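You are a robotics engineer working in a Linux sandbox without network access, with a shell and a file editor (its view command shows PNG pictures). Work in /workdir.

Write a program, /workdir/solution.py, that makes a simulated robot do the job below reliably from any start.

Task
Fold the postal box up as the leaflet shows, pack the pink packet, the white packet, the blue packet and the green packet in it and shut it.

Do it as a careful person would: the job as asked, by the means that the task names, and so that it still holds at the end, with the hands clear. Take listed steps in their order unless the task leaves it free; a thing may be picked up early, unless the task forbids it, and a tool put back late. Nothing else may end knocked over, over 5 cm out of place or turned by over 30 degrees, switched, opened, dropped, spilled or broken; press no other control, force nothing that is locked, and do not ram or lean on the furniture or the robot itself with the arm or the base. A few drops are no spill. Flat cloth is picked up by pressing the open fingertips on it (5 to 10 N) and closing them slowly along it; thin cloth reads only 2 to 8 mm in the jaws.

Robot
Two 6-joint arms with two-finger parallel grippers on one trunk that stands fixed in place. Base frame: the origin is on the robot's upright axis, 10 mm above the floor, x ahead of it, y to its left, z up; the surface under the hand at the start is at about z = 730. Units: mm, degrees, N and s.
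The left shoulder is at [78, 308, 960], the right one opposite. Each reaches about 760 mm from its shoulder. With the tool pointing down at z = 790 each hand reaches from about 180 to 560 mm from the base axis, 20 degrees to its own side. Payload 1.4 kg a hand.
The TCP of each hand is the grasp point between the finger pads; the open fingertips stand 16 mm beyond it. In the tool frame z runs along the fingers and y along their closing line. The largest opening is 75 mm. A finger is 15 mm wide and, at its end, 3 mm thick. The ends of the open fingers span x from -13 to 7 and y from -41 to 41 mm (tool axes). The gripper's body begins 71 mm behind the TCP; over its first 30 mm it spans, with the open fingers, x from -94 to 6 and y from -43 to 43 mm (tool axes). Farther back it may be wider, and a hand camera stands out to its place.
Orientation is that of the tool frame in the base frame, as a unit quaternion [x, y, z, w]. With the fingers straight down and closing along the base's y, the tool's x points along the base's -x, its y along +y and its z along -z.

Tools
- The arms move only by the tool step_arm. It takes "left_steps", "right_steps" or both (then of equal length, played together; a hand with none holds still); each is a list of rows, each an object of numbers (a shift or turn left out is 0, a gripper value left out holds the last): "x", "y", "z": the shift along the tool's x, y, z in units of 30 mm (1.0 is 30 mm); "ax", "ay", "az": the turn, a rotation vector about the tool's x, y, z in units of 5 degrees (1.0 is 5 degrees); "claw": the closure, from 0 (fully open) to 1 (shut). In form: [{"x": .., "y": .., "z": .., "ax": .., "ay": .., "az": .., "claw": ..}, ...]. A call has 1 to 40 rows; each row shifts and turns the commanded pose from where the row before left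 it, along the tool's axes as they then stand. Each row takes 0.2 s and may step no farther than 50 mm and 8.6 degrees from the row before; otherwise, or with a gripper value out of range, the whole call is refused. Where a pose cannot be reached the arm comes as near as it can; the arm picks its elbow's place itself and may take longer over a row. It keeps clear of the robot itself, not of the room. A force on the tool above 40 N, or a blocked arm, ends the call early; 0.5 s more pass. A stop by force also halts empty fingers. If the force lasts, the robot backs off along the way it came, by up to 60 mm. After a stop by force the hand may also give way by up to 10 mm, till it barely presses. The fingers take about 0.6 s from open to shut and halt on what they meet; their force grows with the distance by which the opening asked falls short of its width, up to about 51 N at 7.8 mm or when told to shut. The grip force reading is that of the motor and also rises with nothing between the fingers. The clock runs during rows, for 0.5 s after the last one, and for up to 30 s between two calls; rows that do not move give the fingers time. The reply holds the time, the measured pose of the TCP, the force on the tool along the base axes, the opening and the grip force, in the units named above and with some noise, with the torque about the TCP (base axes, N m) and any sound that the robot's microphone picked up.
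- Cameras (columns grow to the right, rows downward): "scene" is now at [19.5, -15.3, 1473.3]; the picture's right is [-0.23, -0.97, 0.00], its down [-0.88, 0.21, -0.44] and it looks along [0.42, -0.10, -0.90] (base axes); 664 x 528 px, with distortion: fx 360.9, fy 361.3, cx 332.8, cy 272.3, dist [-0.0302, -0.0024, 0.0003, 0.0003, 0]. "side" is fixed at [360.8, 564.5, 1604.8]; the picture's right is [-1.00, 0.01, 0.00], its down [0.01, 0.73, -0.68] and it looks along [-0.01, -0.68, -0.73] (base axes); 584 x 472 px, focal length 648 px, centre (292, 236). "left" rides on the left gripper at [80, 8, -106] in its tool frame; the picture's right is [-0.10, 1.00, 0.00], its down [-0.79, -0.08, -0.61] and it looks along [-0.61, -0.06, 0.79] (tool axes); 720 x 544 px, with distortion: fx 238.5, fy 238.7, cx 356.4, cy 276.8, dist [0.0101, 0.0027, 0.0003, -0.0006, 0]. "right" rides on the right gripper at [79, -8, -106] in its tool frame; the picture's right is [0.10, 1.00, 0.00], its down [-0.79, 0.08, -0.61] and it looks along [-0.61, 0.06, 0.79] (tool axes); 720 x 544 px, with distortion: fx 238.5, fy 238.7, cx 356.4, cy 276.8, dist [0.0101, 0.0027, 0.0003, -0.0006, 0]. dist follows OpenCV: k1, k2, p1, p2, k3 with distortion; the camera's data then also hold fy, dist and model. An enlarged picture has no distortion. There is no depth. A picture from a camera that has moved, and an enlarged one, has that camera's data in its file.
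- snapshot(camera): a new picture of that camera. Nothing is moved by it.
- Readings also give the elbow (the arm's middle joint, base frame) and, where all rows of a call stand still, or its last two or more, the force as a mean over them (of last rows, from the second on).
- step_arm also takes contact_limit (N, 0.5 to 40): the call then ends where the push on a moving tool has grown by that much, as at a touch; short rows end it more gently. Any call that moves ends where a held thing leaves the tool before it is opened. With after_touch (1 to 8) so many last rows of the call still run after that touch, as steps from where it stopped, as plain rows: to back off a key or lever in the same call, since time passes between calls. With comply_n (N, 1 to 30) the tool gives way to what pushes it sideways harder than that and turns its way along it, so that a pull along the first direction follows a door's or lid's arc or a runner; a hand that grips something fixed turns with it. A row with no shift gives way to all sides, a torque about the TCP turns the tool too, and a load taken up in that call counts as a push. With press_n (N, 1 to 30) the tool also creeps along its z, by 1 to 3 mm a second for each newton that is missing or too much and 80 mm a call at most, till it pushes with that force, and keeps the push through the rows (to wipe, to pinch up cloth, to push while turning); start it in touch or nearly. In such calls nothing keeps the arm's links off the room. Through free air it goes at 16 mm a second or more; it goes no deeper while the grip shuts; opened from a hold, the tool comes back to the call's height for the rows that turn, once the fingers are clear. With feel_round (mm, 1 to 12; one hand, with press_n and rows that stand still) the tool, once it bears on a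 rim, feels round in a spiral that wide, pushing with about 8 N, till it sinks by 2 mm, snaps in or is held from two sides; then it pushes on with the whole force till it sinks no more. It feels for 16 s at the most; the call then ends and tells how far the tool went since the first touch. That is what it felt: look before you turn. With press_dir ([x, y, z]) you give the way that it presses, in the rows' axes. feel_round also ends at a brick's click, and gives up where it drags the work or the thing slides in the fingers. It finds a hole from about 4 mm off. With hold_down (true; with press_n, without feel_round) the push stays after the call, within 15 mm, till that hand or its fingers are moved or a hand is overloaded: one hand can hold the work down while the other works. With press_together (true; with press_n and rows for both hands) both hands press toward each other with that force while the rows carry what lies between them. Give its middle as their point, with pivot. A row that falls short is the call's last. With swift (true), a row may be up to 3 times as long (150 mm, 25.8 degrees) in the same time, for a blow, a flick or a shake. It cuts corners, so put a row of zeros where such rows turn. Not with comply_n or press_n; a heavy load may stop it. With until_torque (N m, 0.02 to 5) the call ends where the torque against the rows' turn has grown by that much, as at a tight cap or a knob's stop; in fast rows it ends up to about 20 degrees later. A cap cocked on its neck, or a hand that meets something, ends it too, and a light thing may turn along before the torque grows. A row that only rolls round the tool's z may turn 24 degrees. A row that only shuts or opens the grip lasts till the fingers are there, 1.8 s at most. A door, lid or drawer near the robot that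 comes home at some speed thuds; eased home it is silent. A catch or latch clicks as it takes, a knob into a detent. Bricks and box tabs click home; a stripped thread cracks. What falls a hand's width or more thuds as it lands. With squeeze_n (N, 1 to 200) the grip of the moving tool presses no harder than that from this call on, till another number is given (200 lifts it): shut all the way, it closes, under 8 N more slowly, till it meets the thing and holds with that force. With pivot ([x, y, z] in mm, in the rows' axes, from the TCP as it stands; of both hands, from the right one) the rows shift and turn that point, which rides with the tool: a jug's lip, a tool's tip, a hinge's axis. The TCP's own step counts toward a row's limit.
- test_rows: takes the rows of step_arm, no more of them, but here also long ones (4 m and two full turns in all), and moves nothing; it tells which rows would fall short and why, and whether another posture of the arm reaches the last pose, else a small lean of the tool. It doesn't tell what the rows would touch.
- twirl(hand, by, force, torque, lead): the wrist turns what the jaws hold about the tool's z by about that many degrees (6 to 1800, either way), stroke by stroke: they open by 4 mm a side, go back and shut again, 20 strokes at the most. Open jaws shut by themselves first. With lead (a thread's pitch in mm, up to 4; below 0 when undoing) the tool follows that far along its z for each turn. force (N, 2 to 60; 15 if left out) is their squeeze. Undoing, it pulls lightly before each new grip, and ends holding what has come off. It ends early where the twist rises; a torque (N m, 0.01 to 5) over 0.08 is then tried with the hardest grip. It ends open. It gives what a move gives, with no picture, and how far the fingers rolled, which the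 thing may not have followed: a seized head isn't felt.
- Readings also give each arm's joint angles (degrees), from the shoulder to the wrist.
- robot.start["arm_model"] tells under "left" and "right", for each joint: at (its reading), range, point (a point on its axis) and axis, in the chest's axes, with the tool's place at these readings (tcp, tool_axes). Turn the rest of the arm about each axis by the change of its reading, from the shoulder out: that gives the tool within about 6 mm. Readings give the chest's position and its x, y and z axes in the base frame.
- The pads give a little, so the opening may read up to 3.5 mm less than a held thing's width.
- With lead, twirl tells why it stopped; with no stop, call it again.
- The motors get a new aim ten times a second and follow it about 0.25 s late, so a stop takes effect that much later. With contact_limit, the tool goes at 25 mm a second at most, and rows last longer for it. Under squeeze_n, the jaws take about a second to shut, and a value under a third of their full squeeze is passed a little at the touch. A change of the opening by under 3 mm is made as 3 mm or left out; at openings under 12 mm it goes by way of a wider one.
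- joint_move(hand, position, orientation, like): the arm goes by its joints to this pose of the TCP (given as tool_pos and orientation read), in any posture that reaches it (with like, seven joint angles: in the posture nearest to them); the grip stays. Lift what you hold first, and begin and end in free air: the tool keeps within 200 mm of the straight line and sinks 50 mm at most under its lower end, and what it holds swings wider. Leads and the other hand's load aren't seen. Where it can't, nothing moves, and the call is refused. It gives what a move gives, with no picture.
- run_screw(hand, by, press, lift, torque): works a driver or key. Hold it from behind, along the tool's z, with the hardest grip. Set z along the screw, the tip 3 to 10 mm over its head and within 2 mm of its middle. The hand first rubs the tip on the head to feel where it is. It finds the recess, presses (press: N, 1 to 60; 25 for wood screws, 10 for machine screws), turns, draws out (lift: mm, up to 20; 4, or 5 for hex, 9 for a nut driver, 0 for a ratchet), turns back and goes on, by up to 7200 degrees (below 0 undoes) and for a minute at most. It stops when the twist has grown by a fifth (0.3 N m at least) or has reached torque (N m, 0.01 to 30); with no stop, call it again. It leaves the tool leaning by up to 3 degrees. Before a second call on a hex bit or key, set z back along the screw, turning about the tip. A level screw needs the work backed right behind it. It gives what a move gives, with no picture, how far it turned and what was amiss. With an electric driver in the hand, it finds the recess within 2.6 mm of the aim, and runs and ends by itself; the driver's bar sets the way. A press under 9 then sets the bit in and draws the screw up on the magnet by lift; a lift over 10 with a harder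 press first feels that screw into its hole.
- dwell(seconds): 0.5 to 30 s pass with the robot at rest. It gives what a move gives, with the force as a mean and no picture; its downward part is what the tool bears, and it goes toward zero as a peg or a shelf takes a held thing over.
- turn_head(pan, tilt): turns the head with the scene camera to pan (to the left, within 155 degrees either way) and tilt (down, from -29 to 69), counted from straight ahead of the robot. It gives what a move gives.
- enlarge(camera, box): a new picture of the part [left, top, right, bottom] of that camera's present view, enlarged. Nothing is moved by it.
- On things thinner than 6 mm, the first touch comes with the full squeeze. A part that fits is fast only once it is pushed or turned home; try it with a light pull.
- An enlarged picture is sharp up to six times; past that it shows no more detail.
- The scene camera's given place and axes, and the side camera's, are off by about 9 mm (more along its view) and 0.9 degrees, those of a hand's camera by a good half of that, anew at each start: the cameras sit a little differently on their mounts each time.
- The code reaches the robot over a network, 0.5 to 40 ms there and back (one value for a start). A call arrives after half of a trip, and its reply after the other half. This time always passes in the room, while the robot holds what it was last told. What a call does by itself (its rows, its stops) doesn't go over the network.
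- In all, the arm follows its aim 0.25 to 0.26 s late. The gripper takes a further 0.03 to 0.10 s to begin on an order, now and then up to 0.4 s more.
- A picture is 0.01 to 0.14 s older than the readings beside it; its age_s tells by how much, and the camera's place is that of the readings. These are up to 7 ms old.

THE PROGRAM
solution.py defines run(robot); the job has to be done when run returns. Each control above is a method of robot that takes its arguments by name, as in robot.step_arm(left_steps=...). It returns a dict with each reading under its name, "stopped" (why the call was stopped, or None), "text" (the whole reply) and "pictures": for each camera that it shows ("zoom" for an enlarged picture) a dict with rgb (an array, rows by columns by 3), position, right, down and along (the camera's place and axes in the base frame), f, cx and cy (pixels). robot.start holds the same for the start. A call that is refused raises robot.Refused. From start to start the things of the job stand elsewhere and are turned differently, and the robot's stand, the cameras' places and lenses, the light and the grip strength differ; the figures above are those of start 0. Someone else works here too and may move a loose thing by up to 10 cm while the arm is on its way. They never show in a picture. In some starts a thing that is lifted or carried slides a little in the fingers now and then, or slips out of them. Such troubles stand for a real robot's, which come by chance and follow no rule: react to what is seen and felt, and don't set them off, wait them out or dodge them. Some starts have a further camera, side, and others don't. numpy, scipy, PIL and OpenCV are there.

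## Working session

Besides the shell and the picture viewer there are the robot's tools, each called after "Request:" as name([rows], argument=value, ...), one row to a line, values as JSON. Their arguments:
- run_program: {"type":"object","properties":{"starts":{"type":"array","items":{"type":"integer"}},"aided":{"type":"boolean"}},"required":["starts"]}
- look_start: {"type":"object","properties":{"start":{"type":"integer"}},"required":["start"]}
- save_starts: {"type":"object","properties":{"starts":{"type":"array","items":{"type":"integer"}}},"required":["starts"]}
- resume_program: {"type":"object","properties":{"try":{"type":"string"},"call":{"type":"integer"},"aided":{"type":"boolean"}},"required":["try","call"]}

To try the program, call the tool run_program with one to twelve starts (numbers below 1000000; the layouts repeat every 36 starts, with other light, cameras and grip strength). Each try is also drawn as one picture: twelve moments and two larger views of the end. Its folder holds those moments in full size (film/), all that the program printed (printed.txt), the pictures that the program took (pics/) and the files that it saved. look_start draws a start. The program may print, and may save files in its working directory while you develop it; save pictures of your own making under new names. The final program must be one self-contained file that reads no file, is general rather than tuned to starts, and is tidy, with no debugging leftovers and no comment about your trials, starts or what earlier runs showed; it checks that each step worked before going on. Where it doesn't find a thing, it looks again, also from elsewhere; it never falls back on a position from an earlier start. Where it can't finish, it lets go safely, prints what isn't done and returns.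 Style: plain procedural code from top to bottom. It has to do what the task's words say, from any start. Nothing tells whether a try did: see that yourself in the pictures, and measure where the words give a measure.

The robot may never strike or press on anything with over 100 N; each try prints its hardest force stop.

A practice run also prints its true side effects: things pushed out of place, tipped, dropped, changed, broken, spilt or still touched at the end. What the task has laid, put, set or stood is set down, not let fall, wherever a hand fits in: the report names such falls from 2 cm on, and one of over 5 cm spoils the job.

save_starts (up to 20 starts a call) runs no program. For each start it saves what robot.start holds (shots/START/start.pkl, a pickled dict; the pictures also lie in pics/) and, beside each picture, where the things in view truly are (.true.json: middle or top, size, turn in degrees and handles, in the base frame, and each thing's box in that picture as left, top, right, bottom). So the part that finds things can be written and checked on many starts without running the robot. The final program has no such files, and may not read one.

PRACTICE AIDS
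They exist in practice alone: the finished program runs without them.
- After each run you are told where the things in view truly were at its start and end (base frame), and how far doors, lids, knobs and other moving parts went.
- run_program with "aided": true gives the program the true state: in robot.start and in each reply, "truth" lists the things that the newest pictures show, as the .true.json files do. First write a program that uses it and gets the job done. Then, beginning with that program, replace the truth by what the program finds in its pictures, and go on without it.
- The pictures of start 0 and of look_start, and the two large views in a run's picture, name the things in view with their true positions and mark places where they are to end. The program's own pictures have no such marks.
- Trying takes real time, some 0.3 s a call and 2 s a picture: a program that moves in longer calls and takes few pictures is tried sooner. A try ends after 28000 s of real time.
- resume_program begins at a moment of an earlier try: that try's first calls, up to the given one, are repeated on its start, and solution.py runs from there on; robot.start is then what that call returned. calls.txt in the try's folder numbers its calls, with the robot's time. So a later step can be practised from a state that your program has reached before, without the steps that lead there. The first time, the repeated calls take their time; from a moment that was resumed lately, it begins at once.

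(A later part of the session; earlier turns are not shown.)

```bash
cd /workdir; dev/o 125 | tr -s ' ' | awk '!/\| roll/ || NR%2'
```

```text
/workdir/runs/066_start25
[5] blank 87.8
[42] cal left 11 45.2
[77] cal right 11 33.1
[77] CHECKPOINT cal
[77] lift right 56.3
[97] look [383. 6. 61.] err [ 0.3 0. -0.7] 0.86 0.83 LS 26/nan
[97] lift right 56.3
[119] look [377. 9. 62.] err [ 0. 0. -0.2] 0.87 0.83 LS 41/nan
[119] nip right 58.0
[134] STOPPED stopped in row 3 (right hand): the held thing left the tool
[144] look [360. 17. 64.] err [-0.1 -0. -0.5] 0.83 0.73 LS 64/nan
[144] nip left 59.8
[152] STOPPED stopped in row 3 (left hand): the force on the tool passed its limit at 40 N 
[161] look [343. 23. 66.] err [ 0.1 -0.2 -0.4] 0.79 0.62 LS 75/nan
[161] nip left 59.8
[183] look [345. 22. 65.] err [ 0.3 0.2 -0.6] 0.76 0.63 LS 82/nan
[183] place [450. -10. 30.] 42.5 4 overhang -127.3
[184] aside white [510.6 259.5 1.9] ('left', array([480. , 360. , 8.1]), 58)
[196] aside blue [580. 164.3 24.5] ('left', array([530. , 440. , 16.6]), 54)
[208] tow [344.9 22.5 65.5] ('right', array([450., -10., 30.]), 57) []
[217] look [398. -22. 55.] err [-0.2 0.3 -0.6] 0.84 0.83 
[217] tow [397.7 -21.9 55.4] ('right', array([450., -10., 30.]), 57) []
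[225] look [405. -32. 55.] err [-0.3 0.4 -0. ] 0.84 0.81 
[225] tow [404.5 -31.9 55. ] ('right', array([450., -10., 30.]), 57) []
[233] look [406. -34. 55.] err [ 0.1 0.5 -0.1] 0.84 0.81 
[233] tow [405.6 -33.6 54.9] ('right', array([450., -10., 30.]), 57) []
[241] look [406. -34. 55.] err [-0.1 -0.3 -0.2] 0.84 0.81 
[241] lift right 57.2
[258] look [408. -35. 55.] err [-0. 0.3 -0.3] 0.82 0.81 RS 26/nan
[258] lift right 58.1
[277] look [407. -34. 55.] err [ 0.3 -0.1 -0.2] 0.79 0.81 RS 41/nan
[277] nip right 59.8
[299] look [422. -45. 53.] err [-0.1 0.3 -0.5] 0.76 0.67 RS 64/nan
[299] nip right 58.1
[321] look [422. -44. 54.] err [-0.5 -0.1 -0.5] 0.75 0.49 RS 75/nan
[321] nip right 58.1
[343] look [421. -44. 54.] err [-0.9 0. -0.4] 0.75 0.52 RS 82/nan
[343] CHECKPOINT sides
[343] place [ 330. -150. 102.] 37.0 3 overhang -76.2
[344] tow [421.4 -43.6 53.6] ('right', array([ 330., -150., 102.]), 44) []
[353] look [341. -79. 66.] err [-76.5 44.5 11.6] 0.45 0.04 
[353] tow [341. -78.6 65.6] ('right', array([ 330., -150., 102.]), 60) []
[361] look [353. -55. 65.] err [-50.2 48.9 11.4] 0.45 0.04 
[361] tow [352.9 -54.8 65.5] ('right', array([ 330., -150., 102.]), 60) []
[369] look [352. -37. 72.] err [-36.5 59.8 17.8] 0.45 0.06 
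[369] tow [352.1 -37.3 71.8] ('right', array([ 330., -150., 102.]), 53) []
[377] look [356. -29. 71.] err [-27.6 61.4 16.7] 0.46 0.07 
[377] push left 41.0
[406] look [399. -29. 60.] err [-2.7 26.8 5.7] 0.70 0.14 LS 82/nan LFE 85/nan
[406] push left 45.1
[433] look [421. -43. 54.] err [-0.8 0.1 -0.4] 0.73 0.50 RS 82/nan RFE 85/nan
[433] push right 44.2
[460] look [421. -44. 54.] err [-0.9 0.1 -0.4] 0.71 0.39 LS 82/nan LBE 85/nan
[460] push left 34.9
[487] look [421. -43. 54.] err [-0.8 0.2 -0.4] 0.71 0.41 RS 82/nan RBE 85/nan
[487] CHECKPOINT ears
[487] lift left 27.0
[495] inner 0 top 0 | roll -2 -2 at -3 1 -2 | F 0 1 -24 w 50 48 21 | box 7 -11 0
[497] inner 4 top -0 | roll 1 1 at -5 1 -2 | F 0 -5 -23 w 44 44 26 | box 7 -11 0
[499] inner 16 top 2 | roll 15 15 at -5 2 -1 | F 0 -5 -20 w 42 41 26 | box 6 -11 0
[501] inner 36 top 2 | roll 34 34 at -5 0 -1 | F 1 -4 -22 w 41 41 26 | box 6 -11 0
[503] inner 16 top -0 | roll 0 1 at -4 7 -2 | F 0 2 -25 w 58 56 0 | box 6 -11 0
[511] look [423. -41. 54.] err [-0.3 0.4 -0.4] 0.72 0.45 top 0/nan inner 26/nan
[511] lift left 50.6
[518] inner 18 top 0 | roll -2 -1 at -3 5 -1 | F 1 -4 -21 w 60 54 13 | box 5 -11 0
[520] inner 28 top 0 | roll 6 8 at -3 14 -1 | F -0 -5 -17 w 50 43 15 | box 4 -11 0
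[522] inner 43 top 2 | roll 25 24 at -2 -6 -2 | F -0 -3 -17 w 42 41 16 | box -15 -8 -1
[524] inner 63 top 2 | roll 44 43 at 0 -6 -0 | F 1 -2 -18 w 41 40 16 | box -15 -8 -1
[533] look [411. -54. 52.] err [-0.6 -0.1 -0.6] 0.70 0.43 top 0/nan inner 41/nan
[533] nip left 54.8
[541] inner 26 top 0 | roll -2 -2 at -2 1 -0 | F 0 -2 -17 w 64 66 13 | box 5 -10 1
[543] inner 34 top 1 | roll 3 4 at -1 8 -0 | F 0 -2 -15 w 56 55 5 | box 3 -11 1
[545] inner 47 top 7 | roll 17 17 at -1 7 0 | F 1 -3 -14 w 52 52 0 | box 3 -11 1
[547] inner 62 top 9 | roll 31 31 at -1 8 0 | F 1 -4 -14 w 46 46 1 | box 3 -11 1
[549] inner 67 top 3 | roll 36 37 at -1 11 1 | F 0 -5 -15 w 35 36 10 | box -7 -11 1
[551] inner 36 top -0 | roll 15 17 at -2 10 0 | F 0 1 -16 w 70 70 0 | box -12 -11 1
[559] look [401. -68. 52.] err [-0.3 0.1 -0.7] 0.70 0.47 top 0/nan inner 64/nan
[559] CHECKPOINT inner
[559] raise left 38.0
[569] 3 front 14/0 top 55/-1 inner 25/27 top -1 | err -8 -14 16 | F 0 1 4 w 0 42 | box 3 -11 1 0
[571] 4 front 28/0 top 50/-1 inner 20/27 top -1 | err -9 -8 3 | F -0 2 4 w 0 42 | box 3 -11 1 0
[572] 5 front 42/0 top 45/-1 inner 15/27 top -1 | err -9 0 -3 | F -0 2 4 w 0 42 | box 3 -11 1 0
[573] 6 front 56/0 top 40/-1 inner 10/27 top -1 | err -9 -1 1 | F -0 1 3 w 0 42 | box 3 -11 1 0
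[575] 7 front 70/0 top 36/-1 inner 6/27 top -1 | err -5 2 -7 | F 0 0 0 w 0 42 | box 3 -11 1 0
[576] 7 front 70/0 top 36/-1 inner 6/27 top -1 | err -1 2 -5 | F 0 1 2 w 0 41 | box 3 -11 1 0
[590] look [451. -44. 52.] err [ 48.1 -26.1 -0.6] 0.66 0.13 front 38/nan top 28/nan inner 64/nan
[590] CHECKPOINT raised
[590] roll left 25.4
[598] 2 front 38/0 top 28/-1 inner 64/27 top -1 | err -1 -2 -0 | F 0 -0 1 w 75 0 | box -42 14 1 0
[599] 3 front 53/0 top 28/-1 inner 64/27 top -1 | err -10 3 -5 | F -0 1 3 w 75 0 | box -42 14 1 0
[601] 4 front 67/0 top 28/-1 inner 64/27 top -1 | err -13 -3 1 | F -0 1 3 w 75 0 | box -42 14 1 0
[602] 5 front 82/0 top 28/-1 inner 64/27 top -1 | err -12 2 -3 | F 0 0 2 w 75 0 | box -42 14 1 0
[604] 6 front 84/0 top 28/-1 inner 64/27 top -1 | err -19 4 4 | F 0 1 2 w 75 0 | box -42 14 1 0
[605] 7 front 84/0 top 28/-1 inner 64/27 top -1 | err 0 4 -3 | F 0 0 1 w 75 0 | box -42 14 1 0
[606] 8 front 84/0 top 28/-1 inner 64/27 top -1 | err -0 3 -2 | F 0 0 1 w 48 0 | box -42 14 1 0
[607] 9 front 86/0 top 32/-1 inner 68/27 top -1 | err 9 3 -11 | F 0 -0 -0 w 40 0 | box -42 14 1 0
[609] 10 front 88/0 top 32/-1 inner 88/27 top -1 | err 14 7 -16 | F 0 -0 0 w 33 0 | box -42 14 1 0
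[623] look [436. -26. 52.] err [49.8 -3.1 -0.8] 0.68 0.18 front 50/nan top 35/nan inner 63/nan
[623] GIVEUP the front wall's tabs do not lock
```

```bash
cd /workdir; ls; wc -l src/*.py dev/harness.py; cat solution.py; cat dev/harness.py
```

```text
dev
pics
runs
shots
solution.py
src
start0
  182 src/a_geometry.py
   99 src/b_box.py
  174 src/c_camera.py
  109 src/d_move.py
  257 src/e_room.py
  152 src/f_start.py
  419 src/h_fold.py
   39 src/i_pack.py
  118 src/j_arrange.py
   78 src/k_job.py
  163 dev/harness.py
 1790 total
exec(open('/workdir/dev/harness.py').read())
def run(robot):
    robot=begin(robot)
    try:
        survey(robot);checkpoint('cal')
        fold_sides();checkpoint('sides')
        for n in ('left front ear','right front ear','left back ear','right back ear'): fold_ear(n)
        checkpoint('ears');S['trace']=1;S['tries']=2;S['watch']=('top',)
        fold_front();checkpoint('front')
    except GiveUp as e: log('GIVEUP',e)
# dev harness: loads src/*.py into one namespace, logs calls, checkpoints state
import glob,pickle,os,sys,time,copy
import numpy as np
np.set_printoptions(precision=1,suppress=True,linewidth=200)
for _f in sorted(glob.glob('/workdir/src/[a-z]_*.py')): exec(compile(open(_f).read(),_f,'exec'))
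_out=[None]
def log(*a):
    a=[round(float(x),1) if isinstance(x,(float,np.floating)) else x for x in a]
    if _out[0]: print(f"[{S['robot'].n}]",*a,file=_out[0],flush=True)
    else: print(*a)
class Log:
    def __init__(s,robot,n=0):
        s.r=robot;s.start=robot.start;s.Refused=robot.Refused;s.n=n;s.truth=robot.start.get('truth')
        s.f=open('log.pkl','wb');pickle.dump((n,'start',{},robot.start),s.f)
    def __getattr__(s,n):
        def f(**k):
            s.n+=1
            r=getattr(s.r,n)(**k);pickle.dump((s.n,n,k,r),s.f);s.f.flush();s.truth=r.get('truth')
            for l in r['text'].split('\n'):
                if 'sound' in l or 'click' in l or 'heard' in l or 'short' in l: log('TEXT',l)
            return r
        return f
def readlog(p):
    out=[]
    with open(rundir(p)+'/log.pkl','rb') as f:
        while True:
            try: out.append(pickle.load(f))
            except EOFError: return out
def rundir(p):
    r,s=p if isinstance(p,tuple) else (p,'*')
    return glob.glob(f'/workdir/runs/{int(r):03d}_start{s}')[0]
def checkpoint(name):
    pickle.dump((S['robot'].n,{k:v for k,v in S.items() if k!='robot'}),open(f'ck_{name}.pkl','wb'));log('CHECKPOINT',name)
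def load(run,name):
    n,st=pickle.load(open(f'{rundir(run)}/ck_{name}.pkl','rb'));S.update(st);S['trace']=0;S.setdefault('unsure',set());return n
def begin(robot,run=None,name=None):
    _out[0]=open('o.txt','w')
    n=load(run,name) if run else 0
    S['robot']=Log(robot,n)
    return S['robot']
NAMES={'front wall':'front','wall top':'top','inner wall':'inner','back wall':'back','lid flap':'flap','left lid wing':'left wing','right lid wing':'right wing'}
def truefolds(things):
    return {NAMES.get(t['name'][11:],t['name'][11:]):t['now'] for t in things if 'now' in t and t['name'].startswith('postal box')}
def truebox(things):
    t=[t for t in things if t['name']=='postal box']
    return (t[0]['centre'],t[0]['yaw']-90,t[0]['tilt']) if t else None
def zoom(at,half=110):
    pic=S['scene_picture'];x,y=to_pixels(pic,carry(inv(S['scene']),at)).astype(int).tolist()
    return S['robot'].enlarge(camera='scene',box=[x-half,y-int(half*.79),x+half,y+int(half*.79)])
def tell(msg='',cam=None):
    r=S['robot'].snapshot(camera=cam) if cam else zoom(carry(S['box'],[-30,0,40]),130)
    log(msg,truebox(r['truth']),sf(truefolds(r['truth'])))
    return r
DOWN=turn(1,180)
def ori(heading,lean,side=0,roll=0):
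    # box frame; fingers lean toward heading by lean; roll 0: camera side faces heading
    return turn(2,heading)@turn(1,-lean)@turn(0,side)@turn(0,180)@turn(2,roll)
def at(p,R): return S['box']@shift(np.array(p,float))@R
def here(h): return (inv(S['box'])@tip_pose(h))[:3,3]
def jm(h,q):
    if np.shape(q)==(4,4): q=tip_joints(h,q)
    assert joint_room(q)>-8,q
    a=S['want'][h];n=int(np.abs(q-a).max()/6)+1
    follow(h,np.linspace(a,q,n+1)[1:])
def st(h,m=''): log(m,h,'tip',here(h),'want',(inv(S['box'])@tip_pose(h,S['want'][h]))[:3,3],'dq',S['q'][h]-S['want'][h],'F',S['box'][:3,:3].T@S['reply'][h+'_ft_force'],S['width'][h],S['reply'][h+'_finger_force'])
PARK=np.array([-45,10,80,80,90,0.])
def bf(*f): return S['box'][:3,:3]@f
def sync(r):
    c,yaw,_=truebox(r['truth']);S['box']=flat_pose(c[0],c[1],yaw)
def truth_state(things):
    S.setdefault('folds',{n:0. for n in CREASES});S.setdefault('packets',{});S.setdefault('obstacles',[])
    S['folds'].update(truefolds(things))
    if truebox(things): c,yaw,_=truebox(things);S['box']=flat_pose(c[0],c[1],yaw)
    for t in things:
        if t['name']=='packet':
            n=min(PACKETS,key=lambda n:norm(np.sort(PACKETS[n])-np.sort(t['size'])));S['packets'][n]=flat_pose(*t['centre'][:2],t['yaw'])
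def true_leaflet(t):
    F=flat_pose(*t['centre'][:2],t['yaw'])
    if F[:2,1]@F[:2,3]<0: F=F@turn(2,180)
    return [(F@shift(0,-96,0)@turn(0,60)@shift(0,152,-60),(210,152,60))]
def see(msg=''):
    r=tell(msg);truth_state(r['truth'])
def sidez(half=120,at=(0,0,40)):
    x,y=to_pixels(S['side_picture'],carry(inv(S['side'])@S['box'],at)).astype(int).tolist()
    return S['robot'].enlarge(camera='side',box=[max(x-half,0),max(0,y-int(half*.8)),min(x+half,583),min(471,y+int(half*.8))])
def felt(h):
    q=S['q'][h];J=np.array([force_lead(h,q[None],f)[0] for f in np.eye(3)]).T
    w=1/np.array([.3,.8,.7,.5,.5,.5])
    return S['box'][:3,:3].T@np.linalg.lstsq(J*w[:,None],(aimed_joints(h)-q)*w,rcond=None)[0]
def trace(move,i):
    if S.get('trace'):
        h=move['hand'];t=S['robot'].truth or [];f=truefolds(t);b=truebox(t)
        R=lambda v:' '.join(f'{x:.0f}' for x in v)
        log(i,' '.join(f"{short(k)} {v[i]:.0f}/{f.get(k,np.nan):.0f}" for k,v in move['folds'].items()),' '.join(f'{short(k)} {f.get(k,np.nan):.0f}' for k in S.get('watch',())),'| err',R(here(h)-move['tips'][i][:3,3]),'| F',R(felt(h)),'w',R([S['width'][h],S['reply'][h+'_finger_force']]),'| box',R(flat_numbers(inv(S['box'])@flat_pose(*b[0][:2],b[1]))) if b else '',b and b[2])
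def short(k): return ''.join(w[0] for w in k.split()).upper() if ' ' in k else k
def sf(f): return ' '.join(f'{short(k)} {f[k]:.0f}' for k in CREASES if abs(f.get(k,0))>.6)
def seeall(msg=''):
    for p,h in (((100,0,30),70),((-100,0,30),70),((-115,0,10),25),((-250,0,30),70)):
        try: truth_state(sidez(h,p)['truth'])
        except Exception as e: pass
    log(msg,flat_numbers(S['box']),sf(S['folds']))
def spantrace(move,roll,width):
    if S.get('trace'):
        h=move['hand'];t=S['robot'].truth or [];f=truefolds(t);b=truebox(t)
        R=lambda v:' '.join(f'{x:.0f}' for x in v)
        T=inv(S['box']@move['bearing'])@tip_pose(h)@inv(move['lie'])@shift(0,-S['width'][h]/2,0)
        log(' '.join(f"{short(k)} {f.get(k,np.nan):.0f}" for k in list(move['folds'])+list(S.get('watch',()))),'| roll',R([roll,unmotion(T)[3]]),'at',R(T[:3,3]),'| F',R(move['bearing'][:3,:3].T@felt(h)),'w',R([width,S['width'][h],S['reply'][h+'_finger_force']]),'| box',R(flat_numbers(inv(S['box'])@flat_pose(*b[0][:2],b[1]))) if b else '')
def why(moves,n=8):
    ms=within_reach(moves);log('why: reach',len(ms),'of',len(moves))
    for m in ms[:n]:
        sp=measure_room(m);balls=robot_balls(m['hand'],m['path'],m['widths'])
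        blocks=work_blocks(S['box']@m.get('boxes',EYE),m.get('folds'))
        near=balls[...,4:,:];out=[]
        g={k:block_gaps(near,*b) for k,b in blocks.items()};g['table']=near[...,2]-near[...,3]
        for k,x in g.items():
            out.append((1.5*x[:,:BODY-4].min()-3,k+' body',np.unravel_index(x[:,:BODY-4].argmin(),x[:,:BODY-4].shape)))
            if k not in m['touch']: out.append((3*x[:,BODY-4:].min()-3,k+' finger',x[:,BODY-4:].min(1).argmin()))
        for k,b in zip(('plate','mast','leaflet','o2','o3'),trunk_blocks()+S['obstacles']):
            x=block_gaps(near,*b);out.append((x.min()-8,k,np.unravel_index(x.argmin(),x.shape)))
        w=min(out,key=lambda o:o[0])
        log('  ',m['hand'],'score',m['score'],'spare',sp,'|',w[0],w[1],np.array(w[2]),m['path'][len(m['path'])//2])
def seeback():
    # back fold from the lid's true middle
    for p in ((-230,0,50),(-130,0,130)):
        t=sidez(40,p)['truth'];truth_state(t)
        for x in t:
            if x['name']=='postal box lid':
                c=carry(inv(S['box']),np.array(x['centre'])-(0,0,S['table_z']));a=np.arange(-5,110,.5)
                P=(crease_frame('lid',{'back':a})@(0,86.5,0,1))[:,:3];S['folds']['back']=a[norm(P-c,axis=1).argmin()];log('back',S['folds']['back'],'lid',S['folds']['lid']);return
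def history(run,*names):
    last=None
    for n,c,k,r in readlog(run):
        f=truefolds(r.get('truth') or []);v=tuple(round(f[x]) if x in f else None for x in names)
        if v!=last and any(x is not None for x in v): print(n,c[:4],''.join(x[0] for x in k if x.endswith('_steps')),*['-' if x is None else x for x in v],end=' | ');last=v
    print()
def rejoin(robot,run,name,call):
    # resume at a moment without a checkpoint
    robot=begin(robot,run,name);robot.n=call
    if robot.start['truth']:
        take_readings(robot.start);S['want']=dict(S['q']);S['aim']={h:read_tcp(robot.start,h) for h in SIDE};S['unsure']=set(SIDE)
    seeall();park(*SIDE);return robot
def towto(*p):
    tow(choose(tow_moves(['front','left side','right side'],between(EYE,inv(S['box'])@flat_pose(*p),40,10))));park(*SIDE);see()

def gather(names):
    # true folds and box, from enlargements aimed at the panels
    got={};box=truebox(S['robot'].truth or []);got.update(truefolds(S['robot'].truth or []))
    for n in list(names)+['floor']*(box is None):
        if n in got: continue
        for half in (22,50):
            try: t=zoom(panel_blocks(S['box'],S['folds'])[n][0][:3,3],half)['truth']
            except Exception as e: continue
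            got.update(truefolds(t));box=box or truebox(t)
            if n in got or n=='floor' and box: break
    return got,box and S.get('T',EYE)@flat_pose(*box[0][:2],box[1])
def true_look(picture,moved):
    if S['robot'].start.get('truth') is None: S['tl']=({},None,moved);return
    got,box=gather(moved);S['tl']=(got,box,moved)
    with open('looks.pkl','ab') as f: pickle.dump(dict(n=S['robot'].n,picture=picture,moved=moved,scene=S['scene'],box=S['box'],folds=dict(S['folds']),packets=dict(S['packets']),true=got,truebox=box),f)
    if S.get('cheat',1): S['folds'].update({k:v for k,v in got.items() if k in moved or abs(v-S['folds'][k])>3})
def after_look(agreement,share):
    got,box,moved=S.pop('tl')
    log('look',flat_numbers(S['box']).round(),'err',box is not None and flat_numbers(inv(box)@S['box']),f'{agreement:.2f} {share:.2f}',' '.join(f"{short(k)} {S['folds'][k]:.0f}/{got.get(k,np.nan):.0f}" for k in CREASES if k in moved or abs(got.get(k,np.nan)-S['folds'][k])>4))
```

```bash
cd /workdir; cat src/a_geometry.py src/b_box.py
```

```text
import re
from itertools import product

import cv2
import numpy as np
from scipy import ndimage
from scipy.optimize import least_squares
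from scipy.spatial.distance import cdist
from scipy.spatial.transform import Rotation

inv = np.linalg.inv
norm = np.linalg.norm
EYE = np.eye(4)

# What the program knows at present: readings, calibration, the box and its surroundings.
S = {}


class GiveUp(Exception):
    """A step cannot be done."""


# ---------------------------------------------------------------- rigid transforms

def turn(axis, degrees):
    """4x4 turn(s) about coordinate axis 0, 1 or 2."""
    a = np.radians(degrees)
    m = np.zeros(np.shape(a) + (4, 4)) + EYE
    i, j = (axis + 1) % 3, (axis + 2) % 3
    m[..., i, i] = m[..., j, j] = np.cos(a)
    m[..., j, i] = np.sin(a)
    m[..., i, j] = -np.sin(a)
    return m


def shift(*xyz):
    """4x4 shift(s), from three numbers or an array of vectors."""
    v = np.asarray(xyz if len(xyz) == 3 else xyz[0], float)
    m = np.zeros(v.shape[:-1] + (4, 4)) + EYE
    m[..., :3, 3] = v
    return m


def motion(x):
    """4x4 from a shift and a rotation vector in degrees."""
    m = shift(x[:3])
    m[:3, :3] = cv2.Rodrigues(np.radians(np.asarray(x[3:6], float)))[0]
    return m


def unmotion(m):
    return np.r_[m[:3, 3], np.degrees(Rotation.from_matrix(m[:3, :3]).as_rotvec())]


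def carry(m, points):
    """Points under one transform, or under each of several."""
    return np.asarray(points, float) @ np.swapaxes(m[..., :3, :3], -1, -2) + (m[:3, 3] if m.ndim == 2 else m[..., None, :3, 3])


def unit(v):
    v = np.asarray(v, float)
    return v / (norm(v, axis=-1, keepdims=True) + 1e-9)


def flat_pose(x, y, yaw):
    return shift(np.stack([x, y, 0 * x], -1)) @ turn(2, yaw)


def flat_numbers(m):
    return np.array([m[0, 3], m[1, 3], np.degrees(np.arctan2(m[1, 0], m[0, 0]))])


def grid(*axes):
    return np.stack(np.meshgrid(*axes, indexing="ij"), -1).reshape(-1, len(axes)).astype(float)


def between(a, b, step, turn_step=6.0):
    """Poses along the straight line from a (left out) to b."""
    spin = unmotion(inv(a) @ b)[3:]
    way = b[:3, 3] - a[:3, 3]
    n = int(max(norm(way) / step, norm(spin) / turn_step)) + 1
    return [shift(way * k / n) @ a @ motion(np.r_[0, 0, 0, spin * k / n]) for k in range(1, n + 1)]


# ---------------------------------------------------------------- the arms

SIDE = {"left": 1, "right": -1}
OTHER = {"left": "right", "right": "left"}
JOINT_LOW = np.array([-148, -88, 2, -88, 2, -118.0])
JOINT_HIGH = np.array([173, 118, 175, 88, 178, 118.0])
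TOOL = shift(166.3, 0, -44) @ turn(1, 90)
TIP = shift(0, 0, 14)


def arm_frames(hand, q):
    """Frames of the six links and of the TCP, counted from the arm's foot."""
    s = SIDE[hand]
    q = np.asarray(q, float)
    frames = [turn(2, -s * q[..., 0])]
    for link in (shift(20, 0, 0) @ turn(1, q[..., 1]),
                 shift(0, 0, 264) @ turn(1, q[..., 2] - 90),
                 shift(245, 0, 60) @ turn(1, q[..., 3]),
                 shift(74, 0, 0) @ turn(2, s * (q[..., 4] - 90)),
                 turn(0, -s * q[..., 5]), TOOL):
        frames.append(frames[-1] @ link)
    return frames


def arm_joints(hand, tcp):
    """Joint angles for TCP pose(s) counted from the arm's foot; NaN where out of reach."""
    s = SIDE[hand]
    wrist = tcp @ inv(TOOL)
    x, y, z = np.moveaxis(wrist[..., :3, 3], -1, 0)
    swing = np.degrees(np.arctan2(y, x))
    m = turn(2, -swing) @ wrist
    yaw = np.arcsin(np.clip(m[..., 1, 0], -1, 1))
    pitch = np.arctan2(-m[..., 2, 0], m[..., 0, 0])
    roll = np.arctan2(-m[..., 1, 2], m[..., 1, 1])
    out = np.hypot(x, y) - 20 - 74 * np.cos(pitch)
    up = z + 74 * np.sin(pitch)
    fore = np.hypot(245, 60)
    c = (out ** 2 + up ** 2 - 264 ** 2 - fore ** 2) / (2 * 264 * fore)
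    bend = np.arccos(np.where(np.abs(c) < 1, c, np.nan))
    shoulder = np.degrees(np.arctan2(out, up) - np.arctan2(fore * np.sin(bend), 264 + fore * c))
    elbow = np.degrees(bend + np.arctan2(60, 245))
    return np.stack([-s * swing, shoulder, elbow, np.degrees(pitch) - shoulder - elbow + 90,
                     90 + s * np.degrees(yaw), -s * np.degrees(roll)], -1)


def foot(hand):
    return shift(60, 300 * SIDE[hand], 960)


def weight_torques(hand, q):
    """Rough torque (N m) of the arm's own weight on each joint."""
    f = arm_frames(hand, q)
    masses = [(1, 1.3, (0, 0, 132)), (2, 1.0, (122, 0, 30)), (3, 0.45, (74, 0, 0)),
              (4, 0.35, (10, 0, 0)), (5, 0.6, (75, 0, -10))]
    torques = np.zeros(np.shape(q))
    for link, mass, centre in masses:
        at = f[link] @ np.r_[centre, 1]
        for j in range(1, min(link, 4) + 1):
            axis = f[j][..., :3, 1] if j < 4 else SIDE[hand] * f[j][..., :3, 2]
            lever = at[..., :3] - f[j][..., :3, 3]
            torques[..., j] += 0.00981 * mass * (axis[..., 1] * lever[..., 0] - axis[..., 0] * lever[..., 1])
    return torques


# An arm's calibration: its foot (6), joint offsets (6), sag per N m (6), camera mount (6).
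CAL_MEAN = np.r_[np.zeros(12), 0, 0.05, 0.04, 0.35, 0.9, 0, np.zeros(6)]
CAL_SPREAD = np.r_[12, 12, 15, 1, 1, 1.5, 0.01, 1, 1, 2.5, 2.5, 3,
                   0.001, 0.02, 0.03, 0.2, 0.5, 0.001, 3, 3, 6, 0.4, 0.4, 0.4]


def true_foot(hand, cal):
    return shift(0, 0, -S["table_z"]) @ foot(hand) @ motion(cal[:6])


def true_frames(hand, q, cal=None):
    """Link and TCP frames in the table frame, for joint readings q."""
    cal = S["cal"][hand] if cal is None else cal
    base = true_foot(hand, cal)
    return [base @ f for f in arm_frames(hand, q + cal[6:12] + cal[12:18] * weight_torques(hand, q))]


def tip_pose(hand, q=None):
    """Pose of the point midway between the fingertips, in the table frame."""
    return true_frames(hand, S["q"][hand] if q is None else q)[-1] @ TIP


def tip_joints(hand, tip):
    """Joint readings at which the fingertips truly have the given pose(s)."""
    cal = S["cal"][hand]
    q = arm_joints(hand, inv(true_foot(hand, cal)) @ np.asarray(tip) @ inv(TIP)) - cal[6:12]
    return q - cal[12:18] * weight_torques(hand, q)


def joint_room(q):
    """Degrees left to the nearest joint limit (a stretched elbow counts as one)."""
    low = JOINT_LOW + [0, 0, 20, 0, 15, 0]
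    high = JOINT_HIGH - [0, 0, 0, 0, 15, 0]
    return np.nan_to_num(np.minimum(q - low, high - q), nan=-99).min(-1)
# ---------------------------------------------------------------- the box

# Box frame: origin under the middle of the floor, x to the front wall, y to the right side, z up.
CARD = 3.0
PACKETS = {"pink": (70, 44, 26), "white": (72, 42, 19), "blue": (66, 46, 21), "green": (68, 42, 28)}


def mirrored(half):
    return half + [(x, -y) for x, y in half[::-1]]


def list_panels():
    """name: (parent, point on the crease, way from the crease outward, outline in the flat blank)."""
    panels = {
        "floor": (None, None, None, mirrored([(91.6, 106.5), (-91.6, 106.5)])),
        "front": ("floor", (91.6, 0), (1, 0), mirrored([(139.6, 108), (91.6, 108)])),
        "top": ("front", (139.6, 0), (1, 0), mirrored([(146.4, 103.6), (139.6, 104)])),
        "inner": ("top", (146.4, 0), (1, 0), mirrored([(192.6, 41.5), (195.5, 43), (195.5, 75), (192.6, 76.5),
                                                       (192.6, 100.8), (146.4, 103.6)])),
        "back": ("floor", (-91.6, 0), (-1, 0), mirrored([(-91.6, 106.5), (-139.6, 106.5)])),
        "lid": ("back", (-139.6, 0), (-1, 0), mirrored([(-139.6, 102.5), (-312.5, 102.5)])),
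        "flap": ("lid", (-312.5, 0), (-1, 0), mirrored([(-312.5, 97.4), (-352.3, 85.4)])),
    }
    for s, name in ((1, "right "), (-1, "left ")):
        for part, parent, crease, way, outline in (
                ("side", "floor", (0, 106.5), (0, 1),
                 [(88.2, 106.5), (88.2, 154.5), (-88.2, 154.5), (-88.2, 106.5)]),
                ("front ear", name + "side", (88.2, 131), (1, 0),
                 [(88.2, 110), (148.2, 110), (148.2, 142.5), (128.4, 152.5), (88.2, 152.5)]),
                ("back ear", name + "side", (-88.2, 131), (-1, 0),
                 [(-88.2, 152.5), (-123.4, 152.5), (-143.5, 142.5), (-143.5, 110), (-88.2, 110)]),
                ("wing", "lid", (-226, 102.1), (0, 1),
                 [(-145, 102.5), (-146.8, 109.3), (-155.7, 121.3), (-170.7, 132.2), (-189.5, 142),
                  (-290.3, 142), (-305.8, 102.5)])):
            panels[name + part] = (parent, (crease[0], s * crease[1]), (way[0], s * way[1]),
                                   [(x, s * y) for x, y in outline][::s])
    return panels


PANELS = list_panels()
# A crease's frame in the flat blank: x along it, y out across its panel, z toward the box's inside.
CREASES = {name: shift(*at, CARD / 2) @ turn(2, np.degrees(np.arctan2(way[1], way[0])) - 90)
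           for name, (parent, at, way, _) in PANELS.items() if parent}


def crease_turn(name, degrees):
    return CREASES[name] @ turn(0, degrees) @ inv(CREASES[name])


def panel_poses(box, folds):
    """For each panel, the transform from the flat blank to where the panel now is."""
    poses = {"floor": box}
    for name, (parent, _, _, _) in PANELS.items():
        if parent:
            poses[name] = poses[parent] @ crease_turn(name, folds.get(name, 0.0))
    return poses


def crease_frame(name, folds=None):
    """The crease's frame in the box frame, turned with its panel."""
    return panel_poses(EYE, {**S["folds"], **(folds or {})})[name] @ CREASES[name]


def pose_stack(box, folds):
    return np.array(list(panel_poses(box, folds).values()))


def list_edges():
    """Frames along the panels' outlines in the flat blank (x along the edge, y outward), and the panel of each."""
    frames, owners = [], []
    for number, (_, _, _, outline) in enumerate(PANELS.values()):
        corners = np.array(outline, float)
        for a, b in zip(corners, np.roll(corners, -1, 0)):
            length, way = norm(b - a), unit(b - a)
            for t in np.linspace(3, length - 3, int(length / 4)) if length > 9 else []:
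                frames.append(shift(*a + way * t, CARD / 2) @ turn(2, np.degrees(np.arctan2(-way[1], -way[0]))))
                owners.append(number)
    return np.array(frames), np.array(owners)


def draw_blank():
    """The number of the panel at each millimetre of the flat blank, from (-400, -200) on."""
    numbers = np.full((400, 640), 255, np.uint8)
    for number, (_, _, _, outline) in enumerate(PANELS.values()):
        cv2.fillPoly(numbers, [np.int32(np.round(np.add(outline, (400, 200))))], number)
    return numbers


EDGES, EDGE_PANEL = list_edges()
BLANK = draw_blank()


def panel_hits(poses, points):
    """Where the ray from the origin through each point meets each panel: 1 is at the point, inf is a miss."""
    eye, goals = carry(inv(poses), [(0, 0, 0)]), carry(inv(poses), points)
    share = (CARD / 2 - eye[..., 2]) / (goals[..., 2] - eye[..., 2] + 1e-9)
    x, y = (np.clip(eye[..., i] + share * (goals[..., i] - eye[..., i]) + middle + 0.5, 0, size).astype(int)
            for i, middle, size in ((0, 400, 639), (1, 200, 399)))
    return np.where((BLANK[y, x] == np.arange(len(poses))[:, None]) & (share > 0), share, np.inf)
```

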